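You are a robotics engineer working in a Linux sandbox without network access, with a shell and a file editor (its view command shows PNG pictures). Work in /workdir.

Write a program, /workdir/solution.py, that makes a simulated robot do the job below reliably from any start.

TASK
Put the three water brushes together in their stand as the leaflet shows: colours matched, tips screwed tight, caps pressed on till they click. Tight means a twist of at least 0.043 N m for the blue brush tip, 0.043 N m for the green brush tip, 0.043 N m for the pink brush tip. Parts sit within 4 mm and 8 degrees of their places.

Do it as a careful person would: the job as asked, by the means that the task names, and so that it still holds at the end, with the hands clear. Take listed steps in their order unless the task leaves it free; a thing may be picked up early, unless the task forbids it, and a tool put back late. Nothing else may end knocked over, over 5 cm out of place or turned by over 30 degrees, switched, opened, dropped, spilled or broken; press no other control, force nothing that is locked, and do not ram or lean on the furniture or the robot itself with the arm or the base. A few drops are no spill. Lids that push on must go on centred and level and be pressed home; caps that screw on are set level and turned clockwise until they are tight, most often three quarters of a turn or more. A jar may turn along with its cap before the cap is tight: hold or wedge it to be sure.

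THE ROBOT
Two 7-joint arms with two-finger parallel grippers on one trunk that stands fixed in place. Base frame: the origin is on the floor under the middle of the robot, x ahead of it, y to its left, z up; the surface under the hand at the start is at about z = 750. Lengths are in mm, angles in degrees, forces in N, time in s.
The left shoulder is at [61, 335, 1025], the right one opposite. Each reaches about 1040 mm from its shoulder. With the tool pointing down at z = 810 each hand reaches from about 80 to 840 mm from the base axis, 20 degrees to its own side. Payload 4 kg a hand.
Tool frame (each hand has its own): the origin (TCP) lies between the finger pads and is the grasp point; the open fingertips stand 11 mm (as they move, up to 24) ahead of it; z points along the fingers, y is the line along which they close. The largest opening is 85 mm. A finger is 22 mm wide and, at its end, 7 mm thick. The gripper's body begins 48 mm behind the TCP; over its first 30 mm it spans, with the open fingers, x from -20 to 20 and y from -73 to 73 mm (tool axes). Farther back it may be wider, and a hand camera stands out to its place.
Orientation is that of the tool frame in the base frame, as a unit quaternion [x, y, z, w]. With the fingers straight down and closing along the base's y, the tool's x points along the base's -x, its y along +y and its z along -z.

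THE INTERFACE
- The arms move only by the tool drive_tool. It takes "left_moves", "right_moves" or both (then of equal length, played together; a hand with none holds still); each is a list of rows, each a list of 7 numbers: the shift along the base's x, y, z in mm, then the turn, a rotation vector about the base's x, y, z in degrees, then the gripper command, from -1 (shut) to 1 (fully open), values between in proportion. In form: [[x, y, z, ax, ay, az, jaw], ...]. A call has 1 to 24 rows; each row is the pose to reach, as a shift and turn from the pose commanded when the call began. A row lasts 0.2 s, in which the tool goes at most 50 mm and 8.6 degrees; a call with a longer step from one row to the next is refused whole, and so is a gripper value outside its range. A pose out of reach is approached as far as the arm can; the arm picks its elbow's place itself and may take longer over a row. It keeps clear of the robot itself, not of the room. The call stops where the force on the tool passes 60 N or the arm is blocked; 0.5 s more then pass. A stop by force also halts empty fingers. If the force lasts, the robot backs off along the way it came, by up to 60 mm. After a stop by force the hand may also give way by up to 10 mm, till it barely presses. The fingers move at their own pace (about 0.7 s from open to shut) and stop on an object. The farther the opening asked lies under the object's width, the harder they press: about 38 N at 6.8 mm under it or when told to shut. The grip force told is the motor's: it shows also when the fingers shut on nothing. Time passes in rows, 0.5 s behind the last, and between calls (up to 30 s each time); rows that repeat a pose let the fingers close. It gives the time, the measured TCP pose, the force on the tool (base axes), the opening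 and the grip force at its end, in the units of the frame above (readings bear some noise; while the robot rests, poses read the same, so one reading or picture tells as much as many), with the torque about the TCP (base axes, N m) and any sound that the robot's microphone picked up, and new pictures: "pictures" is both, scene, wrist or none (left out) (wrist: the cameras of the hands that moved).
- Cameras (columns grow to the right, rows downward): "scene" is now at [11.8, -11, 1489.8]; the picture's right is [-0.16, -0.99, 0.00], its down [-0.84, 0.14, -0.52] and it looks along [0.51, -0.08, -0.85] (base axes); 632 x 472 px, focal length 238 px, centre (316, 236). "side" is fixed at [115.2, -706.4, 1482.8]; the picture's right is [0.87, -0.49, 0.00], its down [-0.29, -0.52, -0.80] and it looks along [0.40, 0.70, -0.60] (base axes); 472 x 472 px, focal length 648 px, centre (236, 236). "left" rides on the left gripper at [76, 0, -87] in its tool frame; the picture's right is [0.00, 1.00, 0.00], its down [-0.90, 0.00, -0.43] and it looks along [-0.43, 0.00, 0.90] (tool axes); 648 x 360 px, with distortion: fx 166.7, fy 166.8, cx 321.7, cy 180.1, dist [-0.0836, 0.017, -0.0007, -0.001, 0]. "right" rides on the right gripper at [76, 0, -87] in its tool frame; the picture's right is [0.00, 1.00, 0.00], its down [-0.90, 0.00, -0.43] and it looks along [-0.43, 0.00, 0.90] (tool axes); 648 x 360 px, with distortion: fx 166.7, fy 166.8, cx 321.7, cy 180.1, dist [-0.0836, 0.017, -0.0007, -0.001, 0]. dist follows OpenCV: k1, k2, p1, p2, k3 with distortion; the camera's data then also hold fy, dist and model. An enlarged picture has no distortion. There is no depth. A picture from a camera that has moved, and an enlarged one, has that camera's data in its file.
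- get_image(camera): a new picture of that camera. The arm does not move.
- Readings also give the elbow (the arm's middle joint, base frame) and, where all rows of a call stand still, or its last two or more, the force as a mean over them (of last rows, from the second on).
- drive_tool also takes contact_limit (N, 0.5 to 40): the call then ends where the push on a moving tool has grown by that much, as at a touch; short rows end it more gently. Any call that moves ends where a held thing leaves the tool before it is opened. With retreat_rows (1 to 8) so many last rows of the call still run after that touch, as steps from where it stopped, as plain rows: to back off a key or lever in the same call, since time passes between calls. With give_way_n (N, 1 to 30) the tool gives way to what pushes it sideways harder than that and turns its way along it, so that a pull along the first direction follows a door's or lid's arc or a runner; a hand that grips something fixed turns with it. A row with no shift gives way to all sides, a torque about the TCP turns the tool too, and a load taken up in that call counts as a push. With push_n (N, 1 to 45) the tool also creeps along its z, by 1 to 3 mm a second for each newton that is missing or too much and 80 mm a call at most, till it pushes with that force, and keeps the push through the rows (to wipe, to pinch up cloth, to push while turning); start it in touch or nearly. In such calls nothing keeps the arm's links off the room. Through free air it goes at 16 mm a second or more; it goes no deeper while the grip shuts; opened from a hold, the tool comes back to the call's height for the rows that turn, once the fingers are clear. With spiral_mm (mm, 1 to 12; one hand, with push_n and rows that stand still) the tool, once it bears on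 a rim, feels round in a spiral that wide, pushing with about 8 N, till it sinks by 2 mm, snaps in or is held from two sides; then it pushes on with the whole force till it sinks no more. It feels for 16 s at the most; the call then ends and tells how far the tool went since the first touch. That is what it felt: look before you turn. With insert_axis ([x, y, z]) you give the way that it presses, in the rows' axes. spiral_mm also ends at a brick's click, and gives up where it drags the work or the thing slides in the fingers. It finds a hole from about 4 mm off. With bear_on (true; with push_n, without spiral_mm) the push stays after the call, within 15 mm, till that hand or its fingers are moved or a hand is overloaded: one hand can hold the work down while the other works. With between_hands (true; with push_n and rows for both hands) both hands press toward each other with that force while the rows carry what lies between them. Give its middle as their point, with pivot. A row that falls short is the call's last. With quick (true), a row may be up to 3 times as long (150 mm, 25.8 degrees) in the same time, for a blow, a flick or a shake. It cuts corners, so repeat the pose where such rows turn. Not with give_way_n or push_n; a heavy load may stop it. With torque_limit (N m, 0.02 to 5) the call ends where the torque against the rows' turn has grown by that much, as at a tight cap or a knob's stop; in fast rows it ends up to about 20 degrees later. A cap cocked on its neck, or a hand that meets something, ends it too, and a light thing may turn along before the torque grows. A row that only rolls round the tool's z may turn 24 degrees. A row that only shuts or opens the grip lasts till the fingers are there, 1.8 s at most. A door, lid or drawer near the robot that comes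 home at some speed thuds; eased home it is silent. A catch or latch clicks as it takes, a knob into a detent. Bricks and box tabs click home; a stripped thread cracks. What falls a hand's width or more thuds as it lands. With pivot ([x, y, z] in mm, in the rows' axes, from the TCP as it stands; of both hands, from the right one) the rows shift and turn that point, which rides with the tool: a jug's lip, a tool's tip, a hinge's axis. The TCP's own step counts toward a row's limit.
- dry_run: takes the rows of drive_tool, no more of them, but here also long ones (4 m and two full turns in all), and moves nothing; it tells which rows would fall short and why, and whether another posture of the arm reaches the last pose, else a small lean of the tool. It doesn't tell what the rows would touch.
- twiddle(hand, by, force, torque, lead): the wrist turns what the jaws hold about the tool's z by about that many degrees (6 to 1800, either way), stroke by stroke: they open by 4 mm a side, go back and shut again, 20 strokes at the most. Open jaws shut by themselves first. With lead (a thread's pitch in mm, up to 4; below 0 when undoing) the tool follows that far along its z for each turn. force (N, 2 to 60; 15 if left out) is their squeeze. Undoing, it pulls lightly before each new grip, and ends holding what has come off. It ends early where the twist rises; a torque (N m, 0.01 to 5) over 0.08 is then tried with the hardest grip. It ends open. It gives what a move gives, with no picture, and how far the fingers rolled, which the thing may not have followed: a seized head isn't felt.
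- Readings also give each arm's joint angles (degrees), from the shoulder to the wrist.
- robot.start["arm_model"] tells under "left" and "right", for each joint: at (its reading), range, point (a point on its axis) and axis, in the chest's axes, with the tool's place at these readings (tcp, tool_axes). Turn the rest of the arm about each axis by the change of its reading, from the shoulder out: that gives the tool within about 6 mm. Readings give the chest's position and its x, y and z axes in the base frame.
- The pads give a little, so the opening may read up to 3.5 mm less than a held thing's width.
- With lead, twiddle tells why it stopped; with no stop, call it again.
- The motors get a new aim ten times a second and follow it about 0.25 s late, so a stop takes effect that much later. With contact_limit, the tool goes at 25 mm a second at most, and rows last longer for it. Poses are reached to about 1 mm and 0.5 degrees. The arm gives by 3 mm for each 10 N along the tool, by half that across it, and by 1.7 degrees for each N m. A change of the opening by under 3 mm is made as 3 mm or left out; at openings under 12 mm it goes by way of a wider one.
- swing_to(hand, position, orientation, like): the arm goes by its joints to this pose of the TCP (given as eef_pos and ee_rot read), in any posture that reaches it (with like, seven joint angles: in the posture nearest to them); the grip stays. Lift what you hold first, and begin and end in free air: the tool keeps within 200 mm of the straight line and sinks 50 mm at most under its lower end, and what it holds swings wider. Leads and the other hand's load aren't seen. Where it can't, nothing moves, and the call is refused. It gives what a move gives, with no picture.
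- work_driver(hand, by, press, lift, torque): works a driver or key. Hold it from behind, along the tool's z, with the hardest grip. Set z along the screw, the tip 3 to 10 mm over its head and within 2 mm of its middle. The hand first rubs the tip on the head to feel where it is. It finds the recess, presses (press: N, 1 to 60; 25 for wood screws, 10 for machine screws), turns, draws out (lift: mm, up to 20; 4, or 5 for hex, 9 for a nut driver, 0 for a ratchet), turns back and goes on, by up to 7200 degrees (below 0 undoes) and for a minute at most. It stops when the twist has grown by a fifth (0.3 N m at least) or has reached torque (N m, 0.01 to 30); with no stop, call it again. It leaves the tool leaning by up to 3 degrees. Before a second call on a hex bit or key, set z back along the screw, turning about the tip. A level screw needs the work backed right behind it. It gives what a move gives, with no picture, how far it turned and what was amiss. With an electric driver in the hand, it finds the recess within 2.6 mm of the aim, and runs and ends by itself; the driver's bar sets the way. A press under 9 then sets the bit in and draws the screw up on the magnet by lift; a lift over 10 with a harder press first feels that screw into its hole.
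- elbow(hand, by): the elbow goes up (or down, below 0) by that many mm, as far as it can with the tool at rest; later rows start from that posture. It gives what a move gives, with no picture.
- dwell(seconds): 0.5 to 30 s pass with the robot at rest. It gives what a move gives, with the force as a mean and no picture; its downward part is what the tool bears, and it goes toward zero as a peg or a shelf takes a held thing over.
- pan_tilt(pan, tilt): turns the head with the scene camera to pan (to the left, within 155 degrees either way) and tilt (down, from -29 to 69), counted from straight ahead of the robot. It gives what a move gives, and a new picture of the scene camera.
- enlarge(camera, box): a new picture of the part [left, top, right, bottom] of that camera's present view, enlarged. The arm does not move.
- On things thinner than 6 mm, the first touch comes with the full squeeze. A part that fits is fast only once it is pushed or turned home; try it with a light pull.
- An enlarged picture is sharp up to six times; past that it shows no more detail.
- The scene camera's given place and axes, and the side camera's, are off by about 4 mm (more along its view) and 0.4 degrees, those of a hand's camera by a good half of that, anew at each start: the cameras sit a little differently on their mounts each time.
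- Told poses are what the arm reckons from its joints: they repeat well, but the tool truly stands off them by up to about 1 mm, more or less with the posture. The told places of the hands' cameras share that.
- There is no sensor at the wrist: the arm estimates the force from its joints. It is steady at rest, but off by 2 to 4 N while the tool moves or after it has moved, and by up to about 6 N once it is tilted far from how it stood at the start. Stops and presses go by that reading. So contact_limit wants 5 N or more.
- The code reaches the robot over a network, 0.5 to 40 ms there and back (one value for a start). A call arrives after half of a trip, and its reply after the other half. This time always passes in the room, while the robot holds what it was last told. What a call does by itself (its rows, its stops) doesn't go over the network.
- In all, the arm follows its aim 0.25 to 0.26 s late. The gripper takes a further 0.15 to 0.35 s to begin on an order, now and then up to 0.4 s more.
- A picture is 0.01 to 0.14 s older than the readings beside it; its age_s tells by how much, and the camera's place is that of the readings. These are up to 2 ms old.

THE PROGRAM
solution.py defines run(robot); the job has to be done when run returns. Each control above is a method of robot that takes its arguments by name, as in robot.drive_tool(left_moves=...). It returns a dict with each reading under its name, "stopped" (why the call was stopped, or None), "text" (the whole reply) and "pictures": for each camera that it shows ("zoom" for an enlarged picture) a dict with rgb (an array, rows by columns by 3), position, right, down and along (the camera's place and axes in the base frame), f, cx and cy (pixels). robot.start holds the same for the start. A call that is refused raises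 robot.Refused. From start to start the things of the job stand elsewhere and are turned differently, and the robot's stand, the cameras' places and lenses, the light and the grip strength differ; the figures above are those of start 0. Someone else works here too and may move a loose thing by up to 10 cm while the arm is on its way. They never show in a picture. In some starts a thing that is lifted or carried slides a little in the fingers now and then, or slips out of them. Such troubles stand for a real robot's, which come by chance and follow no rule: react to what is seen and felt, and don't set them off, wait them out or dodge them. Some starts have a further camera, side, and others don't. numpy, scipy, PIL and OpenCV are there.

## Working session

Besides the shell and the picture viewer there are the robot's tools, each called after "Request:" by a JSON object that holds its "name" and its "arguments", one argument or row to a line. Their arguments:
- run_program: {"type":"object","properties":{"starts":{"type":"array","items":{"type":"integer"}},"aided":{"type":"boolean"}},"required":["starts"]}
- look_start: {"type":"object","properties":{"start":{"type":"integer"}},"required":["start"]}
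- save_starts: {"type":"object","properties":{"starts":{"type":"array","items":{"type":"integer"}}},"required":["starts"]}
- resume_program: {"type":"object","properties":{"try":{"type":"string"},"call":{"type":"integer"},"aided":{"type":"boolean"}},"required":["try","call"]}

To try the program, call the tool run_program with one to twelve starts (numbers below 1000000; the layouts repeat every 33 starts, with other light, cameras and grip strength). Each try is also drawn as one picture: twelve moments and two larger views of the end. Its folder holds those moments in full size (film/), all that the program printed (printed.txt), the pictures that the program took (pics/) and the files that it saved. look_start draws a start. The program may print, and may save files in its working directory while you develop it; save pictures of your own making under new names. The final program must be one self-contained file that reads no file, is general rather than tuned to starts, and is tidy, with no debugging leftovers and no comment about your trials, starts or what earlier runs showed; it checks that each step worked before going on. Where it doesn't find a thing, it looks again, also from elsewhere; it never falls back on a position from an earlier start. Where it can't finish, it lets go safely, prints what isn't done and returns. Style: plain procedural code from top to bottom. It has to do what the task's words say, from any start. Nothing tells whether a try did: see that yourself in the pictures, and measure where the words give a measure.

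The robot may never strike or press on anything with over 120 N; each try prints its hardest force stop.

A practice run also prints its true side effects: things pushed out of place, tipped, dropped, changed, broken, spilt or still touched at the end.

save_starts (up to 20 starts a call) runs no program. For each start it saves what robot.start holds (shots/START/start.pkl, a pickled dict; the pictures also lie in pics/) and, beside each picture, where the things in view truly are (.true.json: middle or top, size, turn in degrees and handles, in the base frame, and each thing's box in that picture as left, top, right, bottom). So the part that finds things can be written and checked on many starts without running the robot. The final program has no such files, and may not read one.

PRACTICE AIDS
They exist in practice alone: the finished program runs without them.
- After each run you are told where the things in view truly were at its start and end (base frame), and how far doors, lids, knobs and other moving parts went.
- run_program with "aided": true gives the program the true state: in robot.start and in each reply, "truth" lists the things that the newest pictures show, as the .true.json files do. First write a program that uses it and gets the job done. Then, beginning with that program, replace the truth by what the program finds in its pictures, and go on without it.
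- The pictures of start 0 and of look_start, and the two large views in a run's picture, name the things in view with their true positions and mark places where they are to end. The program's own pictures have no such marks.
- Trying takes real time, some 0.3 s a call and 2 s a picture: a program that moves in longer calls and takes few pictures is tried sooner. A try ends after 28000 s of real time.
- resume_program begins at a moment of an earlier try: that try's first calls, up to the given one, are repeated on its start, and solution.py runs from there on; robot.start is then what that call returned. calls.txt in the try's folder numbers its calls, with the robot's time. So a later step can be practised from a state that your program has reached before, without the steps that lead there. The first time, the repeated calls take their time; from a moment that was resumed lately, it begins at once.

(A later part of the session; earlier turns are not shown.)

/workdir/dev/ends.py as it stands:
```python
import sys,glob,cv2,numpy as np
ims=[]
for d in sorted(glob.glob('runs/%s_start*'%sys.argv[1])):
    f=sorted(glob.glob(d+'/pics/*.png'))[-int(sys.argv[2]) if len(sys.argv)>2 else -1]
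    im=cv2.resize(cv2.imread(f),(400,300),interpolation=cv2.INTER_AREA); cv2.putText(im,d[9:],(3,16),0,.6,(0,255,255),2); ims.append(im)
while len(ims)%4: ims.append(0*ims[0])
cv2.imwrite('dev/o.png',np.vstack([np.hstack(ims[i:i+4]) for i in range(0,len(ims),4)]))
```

Request:
{"name": "run_program", "arguments": {
  "starts": [243,244,245,246,247,248,249,250,251,252,257,275]
}}

```text
start 243: the program ran to its end; ended at 1059 s after 494 calls; force stops 0; side effects: none; picture: runs/050_start243/film.png
truly, at the start (base frame, mm): water brush stand middle [470.0, 0.0, 780.0], turned -90.0 degrees; blue brush barrel middle [345.0, -4.0, 770.0], turned 89.0 degrees; green brush barrel middle [395.0, -4.0, 770.0], turned 89.0 degrees; pink brush barrel middle [295.0, -4.0, 770.0], turned 89.0 degrees; blue brush tip middle [361.0, 137.0, 769.0], turned 97.0 degrees; water brush cap middle [312.0, -170.0, 771.0], turned 61.0 degrees; green brush tip middle [276.0, -89.0, 767.0], turned 119.0 degrees; water brush cap middle [473.0, -153.0, 771.0], turned 132.0 degrees; pink brush tip middle [537.0, 242.0, 755.0], turned 50.0 degrees; water brush cap middle [267.0, -207.0, 771.0], turned -96.0 degrees; leaflet middle [672.0, 0.0, 895.0], turned -90.0 degrees; water brush drawing board middle [515.0, 0.0, 762.0], turned -90.0 degrees
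truly, at the end (base frame, mm): water brush stand middle [510.0, 38.0, 780.0], turned -90.0 degrees; blue brush barrel middle [510.0, 103.0, 818.0], turned -90.0 degrees; green brush barrel middle [510.0, 38.0, 818.0], turned -90.0 degrees; pink brush barrel middle [510.0, -27.0, 818.0], turned -1.0 degrees; blue brush tip middle [510.0, 103.0, 879.0], turned -44.0 degrees; water brush cap middle [510.0, 103.0, 884.0], turned 58.0 degrees; green brush tip middle [510.0, 38.0, 881.0], turned 148.0 degrees; water brush cap middle [510.0, 38.0, 884.0], turned -161.0 degrees; pink brush tip middle [510.0, -27.0, 883.0], turned -131.0 degrees; water brush cap middle [510.0, -27.0, 884.0], turned 157.0 degrees
All three brushes are together.

start 244: the program ran to its end; ended at 1007 s after 481 calls; force stops 0; side effects: none; picture: runs/050_start244/film.png
truly, at the start (base frame, mm): water brush stand middle [436.0, 7.0, 780.0], turned 100.0 degrees; blue brush barrel middle [295.0, -5.0, 770.0], turned 90.0 degrees; green brush barrel middle [345.0, -5.0, 770.0], turned 90.0 degrees; pink brush barrel middle [245.0, -5.0, 770.0], turned 90.0 degrees; blue brush tip middle [491.0, 243.0, 756.0], turned 172.0 degrees; water brush cap middle [272.0, -111.0, 771.0], turned 146.0 degrees; green brush tip middle [298.0, 66.0, 768.0], turned -180.0 degrees; water brush cap middle [468.0, -231.0, 771.0], turned -155.0 degrees; pink brush tip middle [350.0, -98.0, 768.0], turned 85.0 degrees; water brush cap middle [462.0, -168.0, 771.0], turned -155.0 degrees; leaflet middle [622.0, 0.0, 895.0], turned -90.0 degrees; water brush drawing board middle [465.0, 0.0, 762.0], turned -90.0 degrees
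truly, at the end (base frame, mm): water brush stand middle [436.0, 7.0, 780.0], turned 100.0 degrees; blue brush barrel middle [447.0, -57.0, 818.0], turned 97.0 degrees; green brush barrel middle [436.0, 7.0, 818.0], turned -83.0 degrees; pink brush barrel middle [425.0, 71.0, 818.0], turned -83.0 degrees; blue brush tip middle [447.0, -57.0, 879.0], turned 159.0 degrees; water brush cap middle [447.0, -57.0, 884.0], turned -143.0 degrees; green brush tip middle [436.0, 7.0, 881.0], turned -38.0 degrees; water brush cap middle [425.0, 71.0, 884.0], turned -41.0 degrees; pink brush tip middle [425.0, 71.0, 883.0], turned -37.0 degrees; water brush cap middle [436.0, 7.0, 884.0], turned -161.0 degrees
All three brushes are together.

start 245: the program ran to its end; ended at 1003 s after 471 calls; force stops 0; side effects: none; picture: runs/050_start245/film.png
truly, at the start (base frame, mm): water brush stand middle [420.0, 50.0, 780.0], turned -90.0 degrees; blue brush barrel middle [295.0, 46.0, 770.0], turned 89.0 degrees; green brush barrel middle [345.0, 46.0, 770.0], turned 89.0 degrees; pink brush barrel middle [245.0, 46.0, 770.0], turned 89.0 degrees; blue brush tip middle [212.0, 106.0, 769.0], turned 51.0 degrees; water brush cap middle [227.0, -161.0, 771.0], turned -18.0 degrees; green brush tip middle [293.0, -56.0, 767.0], turned -160.0 degrees; water brush cap middle [455.0, -91.0, 771.0], turned 55.0 degrees; pink brush tip middle [343.0, -29.0, 767.0], turned 104.0 degrees; water brush cap middle [482.0, 11.0, 771.0], turned -16.0 degrees; leaflet middle [622.0, 50.0, 895.0], turned -90.0 degrees; water brush drawing board middle [465.0, 50.0, 762.0], turned -90.0 degrees
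truly, at the end (base frame, mm): water brush stand middle [420.0, 50.0, 780.0], turned -90.0 degrees; blue brush barrel middle [420.0, 115.0, 818.0], turned -92.0 degrees; green brush barrel middle [420.0, 50.0, 818.0], turned 89.0 degrees; pink brush barrel middle [420.0, -15.0, 818.0], turned -1.0 degrees; blue brush tip middle [420.0, 115.0, 879.0], turned 73.0 degrees; water brush cap middle [420.0, -15.0, 884.0], turned 137.0 degrees; green brush tip middle [420.0, 50.0, 881.0], turned 132.0 degrees; water brush cap middle [420.0, 115.0, 884.0], turned 90.0 degrees; pink brush tip middle [420.0, -15.0, 883.0], turned -30.0 degrees; water brush cap middle [420.0, 50.0, 884.0], turned 93.0 degrees
All three brushes are together.

start 246: the program ran to its end; ended at 1177 s after 566 calls; force stops 0; side effects: none; picture: runs/050_start246/film.png
truly, at the start (base frame, mm): water brush stand middle [614.0, -7.0, 780.0], turned 93.0 degrees; blue brush barrel middle [445.0, -4.0, 770.0], turned 92.0 degrees; green brush barrel middle [495.0, -4.0, 770.0], turned 92.0 degrees; pink brush barrel middle [395.0, -4.0, 770.0], turned 92.0 degrees; blue brush tip middle [367.0, 209.0, 769.0], turned -75.0 degrees; water brush cap middle [376.0, -264.0, 759.0], turned 38.0 degrees; green brush tip middle [572.0, 259.0, 756.0], turned 104.0 degrees; water brush cap middle [668.0, -244.0, 759.0], turned -91.0 degrees; pink brush tip middle [574.0, 139.0, 767.0], turned -92.0 degrees; water brush cap middle [588.0, -225.0, 771.0], turned -54.0 degrees; water brush drawing board middle [615.0, 0.0, 762.0], turned -90.0 degrees; leaflet middle [772.0, 0.0, 895.0], turned -90.0 degrees
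truly, at the end (base frame, mm): water brush stand middle [614.0, -7.0, 780.0], turned 93.0 degrees; blue brush barrel middle [617.0, -72.0, 818.0], turned 92.0 degrees; green brush barrel middle [614.0, -7.0, 818.0], turned -90.0 degrees; pink brush barrel middle [610.0, 58.0, 818.0], turned -88.0 degrees; blue brush tip middle [617.0, -72.0, 879.0], turned -88.0 degrees; water brush cap middle [610.0, 58.0, 884.0], turned -26.0 degrees; green brush tip middle [614.0, -7.0, 881.0], turned 73.0 degrees; water brush cap middle [617.0, -72.0, 884.0], turned 69.0 degrees; pink brush tip middle [610.0, 58.0, 883.0], turned 68.0 degrees; water brush cap middle [614.0, -7.0, 884.0], turned -174.0 degrees
The barrel of the pink brush: the fingers met something over the pink barrel.
The barrel of the blue brush: the blue barrel does not go into its place.
All three brushes are together.

start 247: the program ran to its end; ended at 1035 s after 527 calls; force stops 0; side effects: none; picture: runs/050_start247/film.png
truly, at the start (base frame, mm): water brush stand middle [470.0, 150.0, 780.0], turned -90.0 degrees; blue brush barrel middle [345.0, 146.0, 770.0], turned 89.0 degrees; green brush barrel middle [395.0, 146.0, 770.0], turned 89.0 degrees; pink brush barrel middle [295.0, 146.0, 770.0], turned 89.0 degrees; blue brush tip middle [383.0, 262.0, 769.0], turned -9.0 degrees; water brush cap middle [438.0, 12.0, 771.0], turned -78.0 degrees; green brush tip middle [405.0, 307.0, 767.0], turned 150.0 degrees; water brush cap middle [372.0, 26.0, 771.0], turned -31.0 degrees; pink brush tip middle [448.0, 297.0, 767.0], turned -90.0 degrees; water brush cap middle [513.0, 19.0, 771.0], turned 59.0 degrees; leaflet middle [672.0, 150.0, 895.0], turned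 -90.0 degrees; water brush drawing board middle [515.0, 150.0, 762.0], turned -90.0 degrees
truly, at the end (base frame, mm): water brush stand middle [470.0, 150.0, 780.0], turned -90.0 degrees; blue brush barrel middle [470.0, 215.0, 818.0], turned -93.0 degrees; green brush barrel middle [470.0, 151.0, 818.0], turned -91.0 degrees; pink brush barrel middle [470.0, 85.0, 818.0], turned 88.0 degrees; blue brush tip middle [470.0, 215.0, 879.0], turned 89.0 degrees; water brush cap middle [470.0, 85.0, 884.0], turned -151.0 degrees; green brush tip middle [470.0, 151.0, 881.0], turned -108.0 degrees; water brush cap middle [470.0, 215.0, 884.0], turned -24.0 degrees; pink brush tip middle [470.0, 85.0, 883.0], turned 101.0 degrees; water brush cap middle [470.0, 151.0, 884.0], turned 75.0 degrees
The barrel of the pink brush: the right hand did not get where it should: stopped in row 3 (right hand): the held thing left the tool; the commanded pose is now the measured one.
The tip of the pink brush: the right arm was stopped on its way: stopped (right hand): the held thing left the tool; the commanded pose is now the measured one.
All three brushes are together.

start 248: the program ran to its end; ended at 994 s after 469 calls; force stops 0; side effects: none; picture: runs/050_start248/film.png
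truly, at the start (base frame, mm): water brush stand middle [470.0, 50.0, 780.0], turned -90.0 degrees; blue brush barrel middle [345.0, 46.0, 770.0], turned 89.0 degrees; green brush barrel middle [395.0, 46.0, 770.0], turned 89.0 degrees; pink brush barrel middle [295.0, 46.0, 770.0], turned 89.0 degrees; blue brush tip middle [298.0, 278.0, 769.0], turned -151.0 degrees; water brush cap middle [342.0, 182.0, 771.0], turned -55.0 degrees; green brush tip middle [294.0, 150.0, 767.0], turned 115.0 degrees; water brush cap middle [487.0, -160.0, 771.0], turned -32.0 degrees; pink brush tip middle [507.0, 246.0, 767.0], turned 179.0 degrees; water brush cap middle [521.0, -206.0, 759.0], turned -84.0 degrees; leaflet middle [672.0, 50.0, 895.0], turned -90.0 degrees; water brush drawing board middle [515.0, 50.0, 762.0], turned -90.0 degrees
truly, at the end (base frame, mm): water brush stand middle [470.0, 50.0, 780.0], turned -90.0 degrees; blue brush barrel middle [470.0, 115.0, 818.0], turned -92.0 degrees; green brush barrel middle [470.0, 50.0, 818.0], turned -93.0 degrees; pink brush barrel middle [470.0, -15.0, 818.0], turned -2.0 degrees; blue brush tip middle [470.0, 115.0, 879.0], turned 133.0 degrees; water brush cap middle [470.0, 50.0, 884.0], turned -129.0 degrees; green brush tip middle [470.0, 50.0, 881.0], turned 153.0 degrees; water brush cap middle [470.0, 115.0, 884.0], turned -176.0 degrees; pink brush tip middle [470.0, -15.0, 883.0], turned 39.0 degrees; water brush cap middle [470.0, -15.0, 884.0], turned -63.0 degrees
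The barrel of the pink brush: the right arm was stopped on its way: stopped (right hand): the held thing left the tool; the commanded pose is now the measured one.
All three brushes are together.

start 249: the program ran to its end; ended at 1151 s after 575 calls; force stops 0; side effects: none; picture: runs/050_start249/film.png
truly, at the start (base frame, mm): water brush stand middle [520.0, 50.0, 780.0], turned -90.0 degrees; blue brush barrel middle [395.0, 46.0, 770.0], turned 89.0 degrees; green brush barrel middle [445.0, 46.0, 770.0], turned 89.0 degrees; pink brush barrel middle [345.0, 46.0, 770.0], turned 89.0 degrees; blue brush tip middle [431.0, 292.0, 761.0], turned 127.0 degrees; water brush cap middle [452.0, -116.0, 771.0], turned 57.0 degrees; green brush tip middle [596.0, 212.0, 767.0], turned -31.0 degrees; water brush cap middle [583.0, 47.0, 771.0], turned 143.0 degrees; pink brush tip middle [461.0, 204.0, 767.0], turned -157.0 degrees; water brush cap middle [547.0, -135.0, 771.0], turned -108.0 degrees; water brush drawing board middle [565.0, 50.0, 762.0], turned -90.0 degrees; leaflet middle [722.0, 50.0, 895.0], turned -90.0 degrees
truly, at the end (base frame, mm): water brush stand middle [520.0, 50.0, 780.0], turned -90.0 degrees; blue brush barrel middle [520.0, 115.0, 818.0], turned -92.0 degrees; green brush barrel middle [520.0, 50.0, 818.0], turned -3.0 degrees; pink brush barrel middle [520.0, -15.0, 818.0], turned 87.0 degrees; blue brush tip middle [520.0, 115.0, 879.0], turned 96.0 degrees; water brush cap middle [520.0, 115.0, 884.0], turned 60.0 degrees; green brush tip middle [520.0, 50.0, 881.0], turned 73.0 degrees; water brush cap middle [520.0, 50.0, 884.0], turned 127.0 degrees; pink brush tip middle [520.0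, -15.0, 883.0], turned 75.0 degrees; water brush cap middle [520.0, -15.0, 884.0], turned -148.0 degrees
The barrel of the green brush: the fingers missed the green barrel.
The barrel of the green brush: the green barrel does not go into its place.
All three brushes are together.

start 250: the program ran to its end; ended at 892 s after 446 calls; force stops 0; side effects: none; picture: runs/050_start250/film.png
truly, at the start (base frame, mm): water brush stand middle [476.0, -66.0, 780.0], turned 172.0 degrees; blue brush barrel middle [445.0, 46.0, 770.0], turned 84.0 degrees; green brush barrel middle [495.0, 46.0, 770.0], turned 84.0 degrees; pink brush barrel middle [395.0, 46.0, 770.0], turned 84.0 degrees; blue brush tip middle [534.0, 326.0, 756.0], turned -70.0 degrees; water brush cap middle [440.0, -219.0, 759.0], turned 91.0 degrees; green brush tip middle [495.0, 208.0, 767.0], turned 160.0 degrees; water brush cap middle [466.0, -160.0, 771.0], turned -150.0 degrees; pink brush tip middle [537.0, 261.0, 767.0], turned -9.0 degrees; water brush cap middle [639.0, -209.0, 759.0], turned 68.0 degrees; water brush drawing board middle [615.0, 50.0, 762.0], turned -90.0 degrees; leaflet middle [772.0, 50.0, 895.0], turned -90.0 degrees
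truly, at the end (base frame, mm): water brush stand middle [476.0, -66.0, 780.0], turned 172.0 degrees; blue brush barrel middle [540.0, -75.0, 818.0], turned -101.0 degrees; green brush barrel middle [476.0, -66.0, 818.0], turned -100.0 degrees; pink brush barrel middle [412.0, -57.0, 818.0], turned -99.0 degrees; blue brush tip middle [540.0, -75.0, 879.0], turned 64.0 degrees; water brush cap middle [540.0, -75.0, 884.0], turned -11.0 degrees; green brush tip middle [476.0, -66.0, 881.0], turned 50.0 degrees; water brush cap middle [476.0, -66.0, 884.0], turned -162.0 degrees; pink brush tip middle [412.0, -57.0, 883.0], turned 83.0 degrees; water brush cap middle [412.0, -57.0, 884.0], turned 80.0 degrees
All three brushes are together.

start 251: the program ran to its end; ended at 1005 s after 502 calls; force stops 0; side effects: none; picture: runs/050_start251/film.png
truly, at the start (base frame, mm): water brush stand middle [470.0, 150.0, 780.0], turned -90.0 degrees; blue brush barrel middle [345.0, 146.0, 770.0], turned 89.0 degrees; green brush barrel middle [395.0, 146.0, 770.0], turned 89.0 degrees; pink brush barrel middle [295.0, 146.0, 770.0], turned 89.0 degrees; blue brush tip middle [525.0, 362.0, 769.0], turned -60.0 degrees; water brush cap middle [321.0, -13.0, 771.0], turned -54.0 degrees; green brush tip middle [278.0, 227.0, 767.0], turned -72.0 degrees; water brush cap middle [450.0, -73.0, 771.0], turned -167.0 degrees; pink brush tip middle [328.0, 231.0, 767.0], turned -133.0 degrees; water brush cap middle [282.0, 52.0, 771.0], turned -158.0 degrees; leaflet middle [672.0, 150.0, 895.0], turned -90.0 degrees; water brush drawing board middle [515.0, 150.0, 762.0], turned -90.0 degrees
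truly, at the end (base frame, mm): water brush stand middle [470.0, 150.0, 780.0], turned -90.0 degrees; blue brush barrel middle [470.0, 216.0, 818.0], turned -93.0 degrees; green brush barrel middle [469.0, 151.0, 818.0], turned -93.0 degrees; pink brush barrel middle [469.0, 85.0, 818.0], turned -2.0 degrees; blue brush tip middle [470.0, 216.0, 879.0], turned 76.0 degrees; water brush cap middle [469.0, 85.0, 884.0], turned -152.0 degrees; green brush tip middle [469.0, 150.0, 881.0], turned 179.0 degrees; water brush cap middle [470.0, 216.0, 884.0], turned -22.0 degrees; pink brush tip middle [469.0, 85.0, 883.0], turned 74.0 degrees; water brush cap middle [469.0, 150.0, 884.0], turned -170.0 degrees
The tip of the green brush: the left arm was stopped on its way: stopped (left hand): the held thing left the tool; the commanded pose is now the measured one.
The cap of the blue brush: the cap is not where it was seen.
All three brushes are together.

start 252: the program ran to its end; ended at 936 s after 444 calls; force stops 0; side effects: none; picture: runs/050_start252/film.png
truly, at the start (base frame, mm): water brush stand middle [420.0, 200.0, 780.0], turned -90.0 degrees; blue brush barrel middle [295.0, 196.0, 770.0], turned 89.0 degrees; green brush barrel middle [345.0, 196.0, 770.0], turned 89.0 degrees; pink brush barrel middle [245.0, 196.0, 770.0], turned 89.0 degrees; blue brush tip middle [302.0, 327.0, 769.0], turned -13.0 degrees; water brush cap middle [304.0, 96.0, 771.0], turned -157.0 degrees; green brush tip middle [259.0, 71.0, 767.0], turned -78.0 degrees; water brush cap middle [473.0, 25.0, 771.0], turned 105.0 degrees; pink brush tip middle [235.0, 304.0, 767.0], turned -138.0 degrees; water brush cap middle [331.0, 24.0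, 771.0], turned -96.0 degrees; water brush drawing board middle [465.0, 200.0, 762.0], turned -90.0 degrees; leaflet middle [622.0, 200.0, 895.0], turned -90.0 degrees
truly, at the end (base frame, mm): water brush stand middle [420.0, 200.0, 780.0], turned -90.0 degrees; blue brush barrel middle [420.0, 265.0, 818.0], turned -91.0 degrees; green brush barrel middle [420.0, 200.0, 818.0], turned -92.0 degrees; pink brush barrel middle [420.0, 135.0, 818.0], turned 88.0 degrees; blue brush tip middle [420.0, 265.0, 879.0], turned 75.0 degrees; water brush cap middle [420.0, 200.0, 884.0], turned -149.0 degrees; green brush tip middle [420.0, 200.0, 881.0], turned -106.0 degrees; water brush cap middle [420.0, 265.0, 884.0], turned -15.0 degrees; pink brush tip middle [420.0, 135.0, 883.0], turned -46.0 degrees; water brush cap middle [420.0, 135.0, 884.0], turned -150.0 degrees
All three brushes are together.

start 257: the program ran to its end; ended at 1037 s after 494 calls; force stops 0; side effects: none; picture: runs/050_start257/film.png
truly, at the start (base frame, mm): water brush stand middle [446.0, -6.0, 780.0], turned -87.0 degrees; blue brush barrel middle [295.0, 46.0, 770.0], turned 91.0 degrees; green brush barrel middle [345.0, 46.0, 770.0], turned 91.0 degrees; pink brush barrel middle [245.0, 46.0, 770.0], turned 91.0 degrees; blue brush tip middle [327.0, 216.0, 769.0], turned -167.0 degrees; water brush cap middle [249.0, -130.0, 771.0], turned -70.0 degrees; green brush tip middle [217.0, -3.0, 768.0], turned -77.0 degrees; water brush cap middle [339.0, -70.0, 771.0], turned 119.0 degrees; pink brush tip middle [192.0, 266.0, 755.0], turned 139.0 degrees; water brush cap middle [243.0, -82.0, 771.0], turned 139.0 degrees; leaflet middle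 [622.0, 50.0, 895.0], turned -90.0 degrees; water brush drawing board middle [465.0, 50.0, 762.0], turned -90.0 degrees
truly, at the end (base frame, mm): water brush stand middle [446.0, -6.0, 780.0], turned -88.0 degrees; blue brush barrel middle [444.0, 59.0, 818.0], turned -90.0 degrees; green brush barrel middle [446.0, -6.0, 818.0], turned -88.0 degrees; pink brush barrel middle [449.0, -71.0, 818.0], turned 89.0 degrees; blue brush tip middle [444.0, 59.0, 879.0], turned 58.0 degrees; water brush cap middle [449.0, -71.0, 884.0], turned 138.0 degrees; green brush tip middle [446.0, -6.0, 881.0], turned -146.0 degrees; water brush cap middle [446.0, -6.0, 884.0], turned 107.0 degrees; pink brush tip middle [449.0, -71.0, 883.0], turned -107.0 degrees; water brush cap middle [444.0, 59.0, 884.0], turned 62.0 degrees
All three brushes are together.

start 275: the program ran to its end; ended at 1289 s after 718 calls; force stops 0; side effects: none; picture: runs/050_start275/film.png
truly, at the start (base frame, mm): water brush stand middle [704.0, 50.0, 780.0], turned -50.0 degrees; blue brush barrel middle [601.0, -42.0, 770.0], turned 135.0 degrees; green brush barrel middle [636.0, -7.0, 770.0], turned 135.0 degrees; pink brush barrel middle [565.0, -77.0, 770.0], turned 135.0 degrees; blue brush tip middle [745.0, 105.0, 769.0], turned -36.0 degrees; water brush cap middle [828.0, -41.0, 771.0], turned -27.0 degrees; green brush tip middle [373.0, 36.0, 755.0], turned -114.0 degrees; water brush cap middle [713.0, -59.0, 771.0], turned 178.0 degrees; pink brush tip middle [434.0, 17.0, 768.0], turned 131.0 degrees; water brush cap middle [517.0, 35.0, 771.0], turned -149.0 degrees; water brush drawing board middle [718.0, 81.0, 762.0], turned -45.0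 degrees; leaflet middle [829.0, 192.0, 895.0], turned -45.0 degrees
truly, at the end (base frame, mm): water brush stand middle [701.0, 48.0, 780.0], turned -51.0 degrees; blue brush barrel middle [661.0, 99.0, 818.0], turned 36.0 degrees; green brush barrel middle [701.0, 48.0, 818.0], turned 37.0 degrees; pink brush barrel middle [742.0, -3.0, 818.0], turned 36.0 degrees; blue brush tip middle [661.0, 99.0, 879.0], turned -126.0 degrees; water brush cap middle [661.0, 99.0, 884.0], turned 67.0 degrees; green brush tip middle [701.0, 48.0, 881.0], turned -112.0 degrees; water brush cap middle [701.0, 48.0, 884.0], turned 139.0 degrees; pink brush tip middle [742.0, -3.0, 883.0], turned -98.0 degrees; water brush cap middle [742.0, -3.0, 884.0], turned 173.0 degrees
Clearing the way: the fingers missed the blue tip.
The tip of the blue brush: the fingers have no room at the blue tip.
All three brushes are together.
```

```bash
cd /workdir; python3 dev/ends.py 050; for s in 243 244 245 246 247 248 249 250 251 252 257 275; do echo -n "$s twiddles: "; grep -c twiddle runs/050_start$s/calls.txt; done; ls runs/050_start243 runs/050_start243/film; md5sum solution.py
```

```text
243 twiddles: 9
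244 twiddles: 9
245 twiddles: 9
246 twiddles: 9
247 twiddles: 9
248 twiddles: 9
249 twiddles: 9
250 twiddles: 9
251 twiddles: 9
252 twiddles: 9
257 twiddles: 9
275 twiddles: 3
runs/050_start243:
calls.txt
film
film.png
pics
printed.txt
solution.py

runs/050_start243/film:
00_0s.png
01_16s.png
02_63s.png
03_87s.png
04_130s.png
05_164s.png
06_240s.png
07_362s.png
08_569s.png
09_740s.png
10_979s.png
11_1059s.png
1dec0395171ad057caf061f7e026f7da  solution.py
```

View /workdir/dev/o.png

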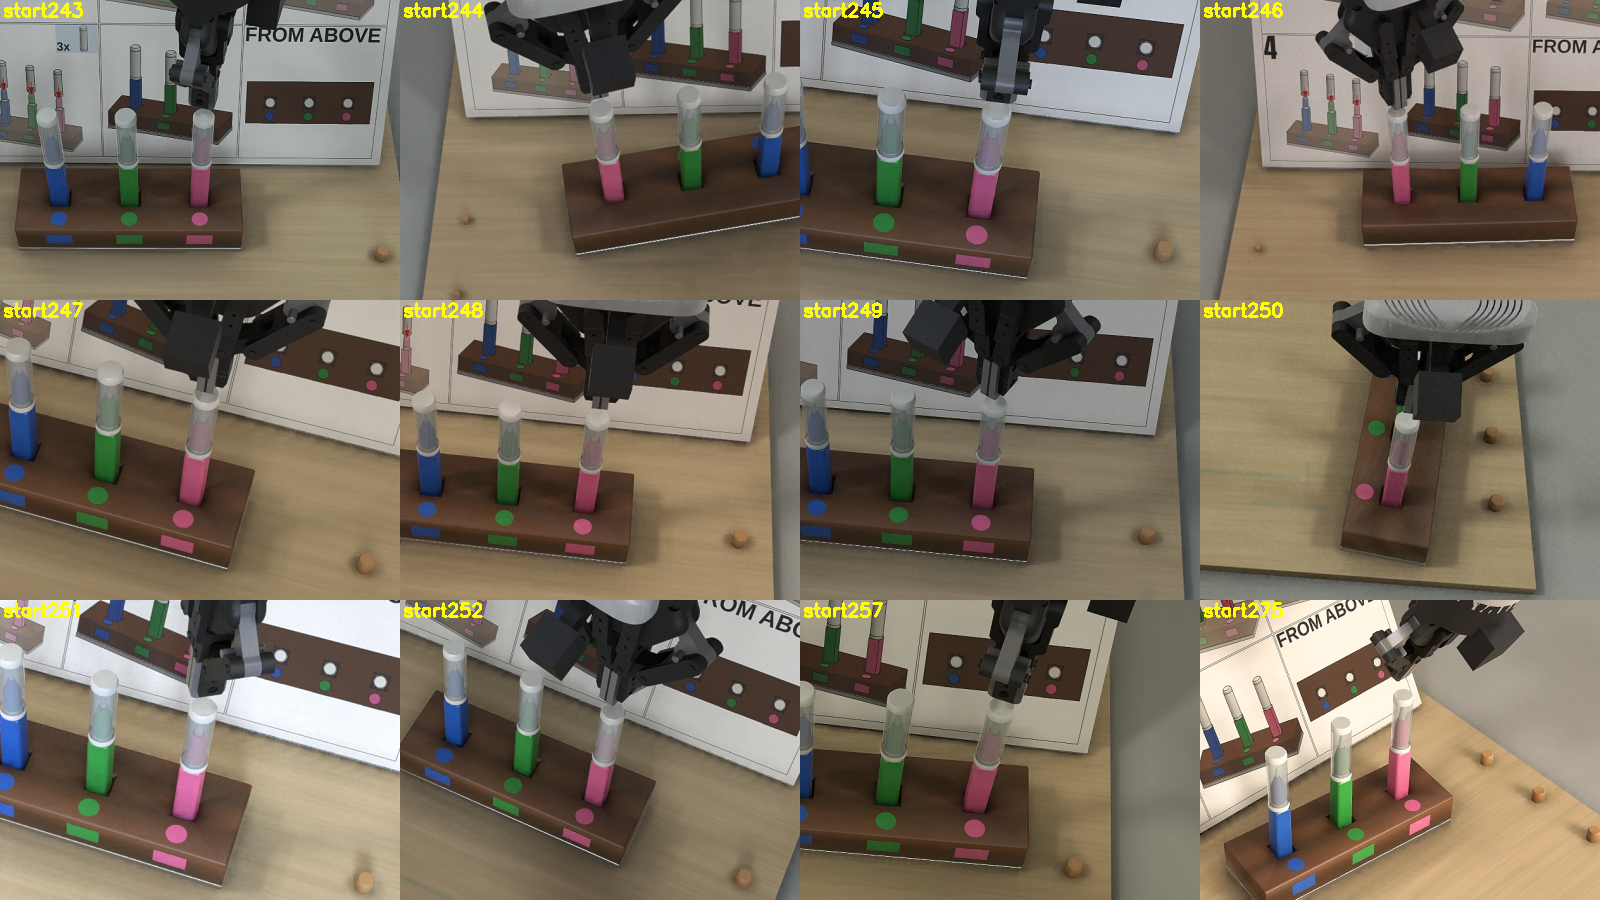

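View /workdir/runs/050_start243/film.png

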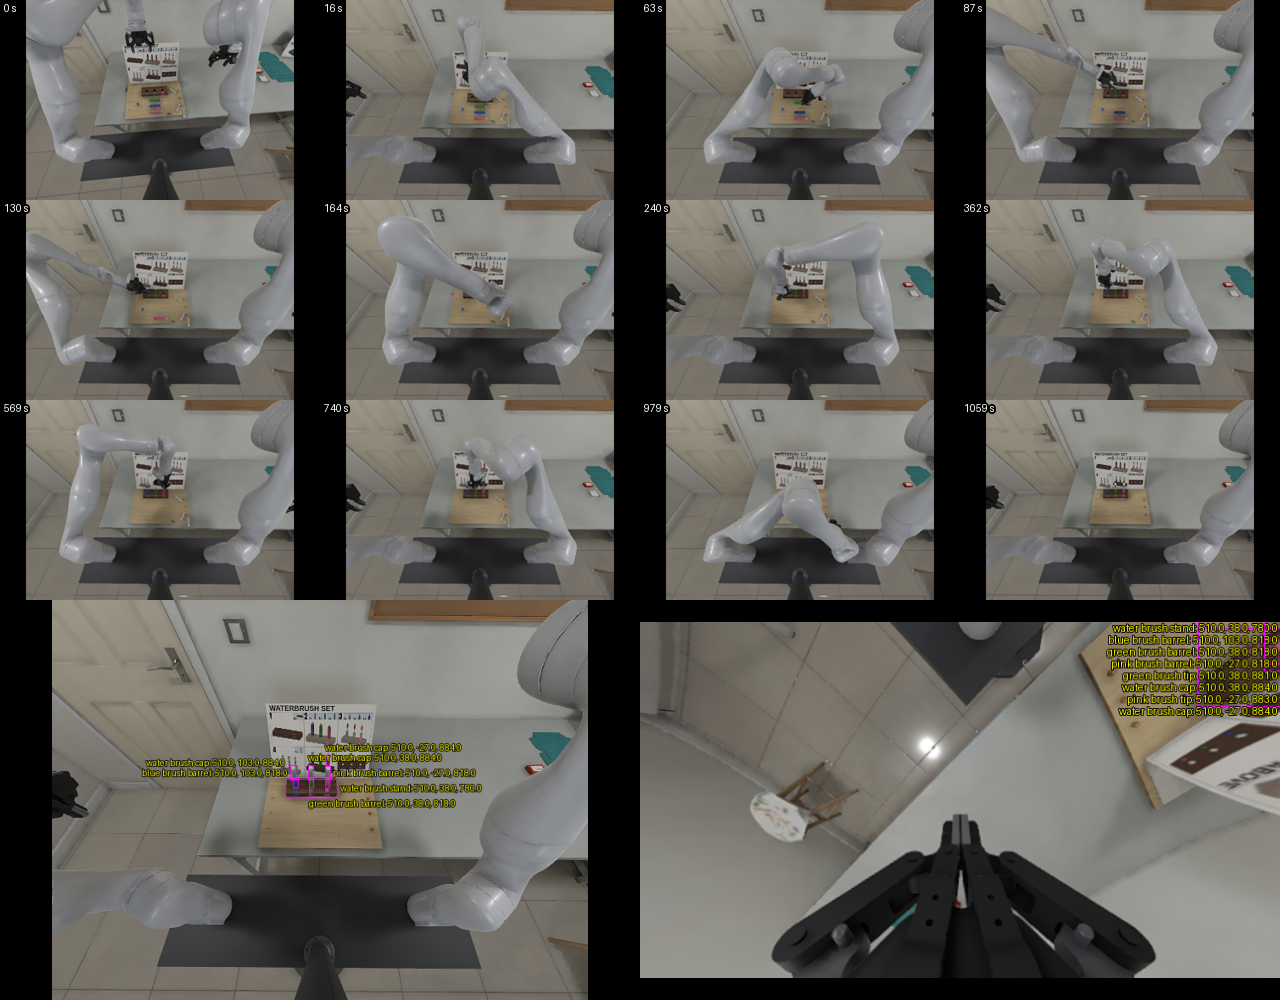

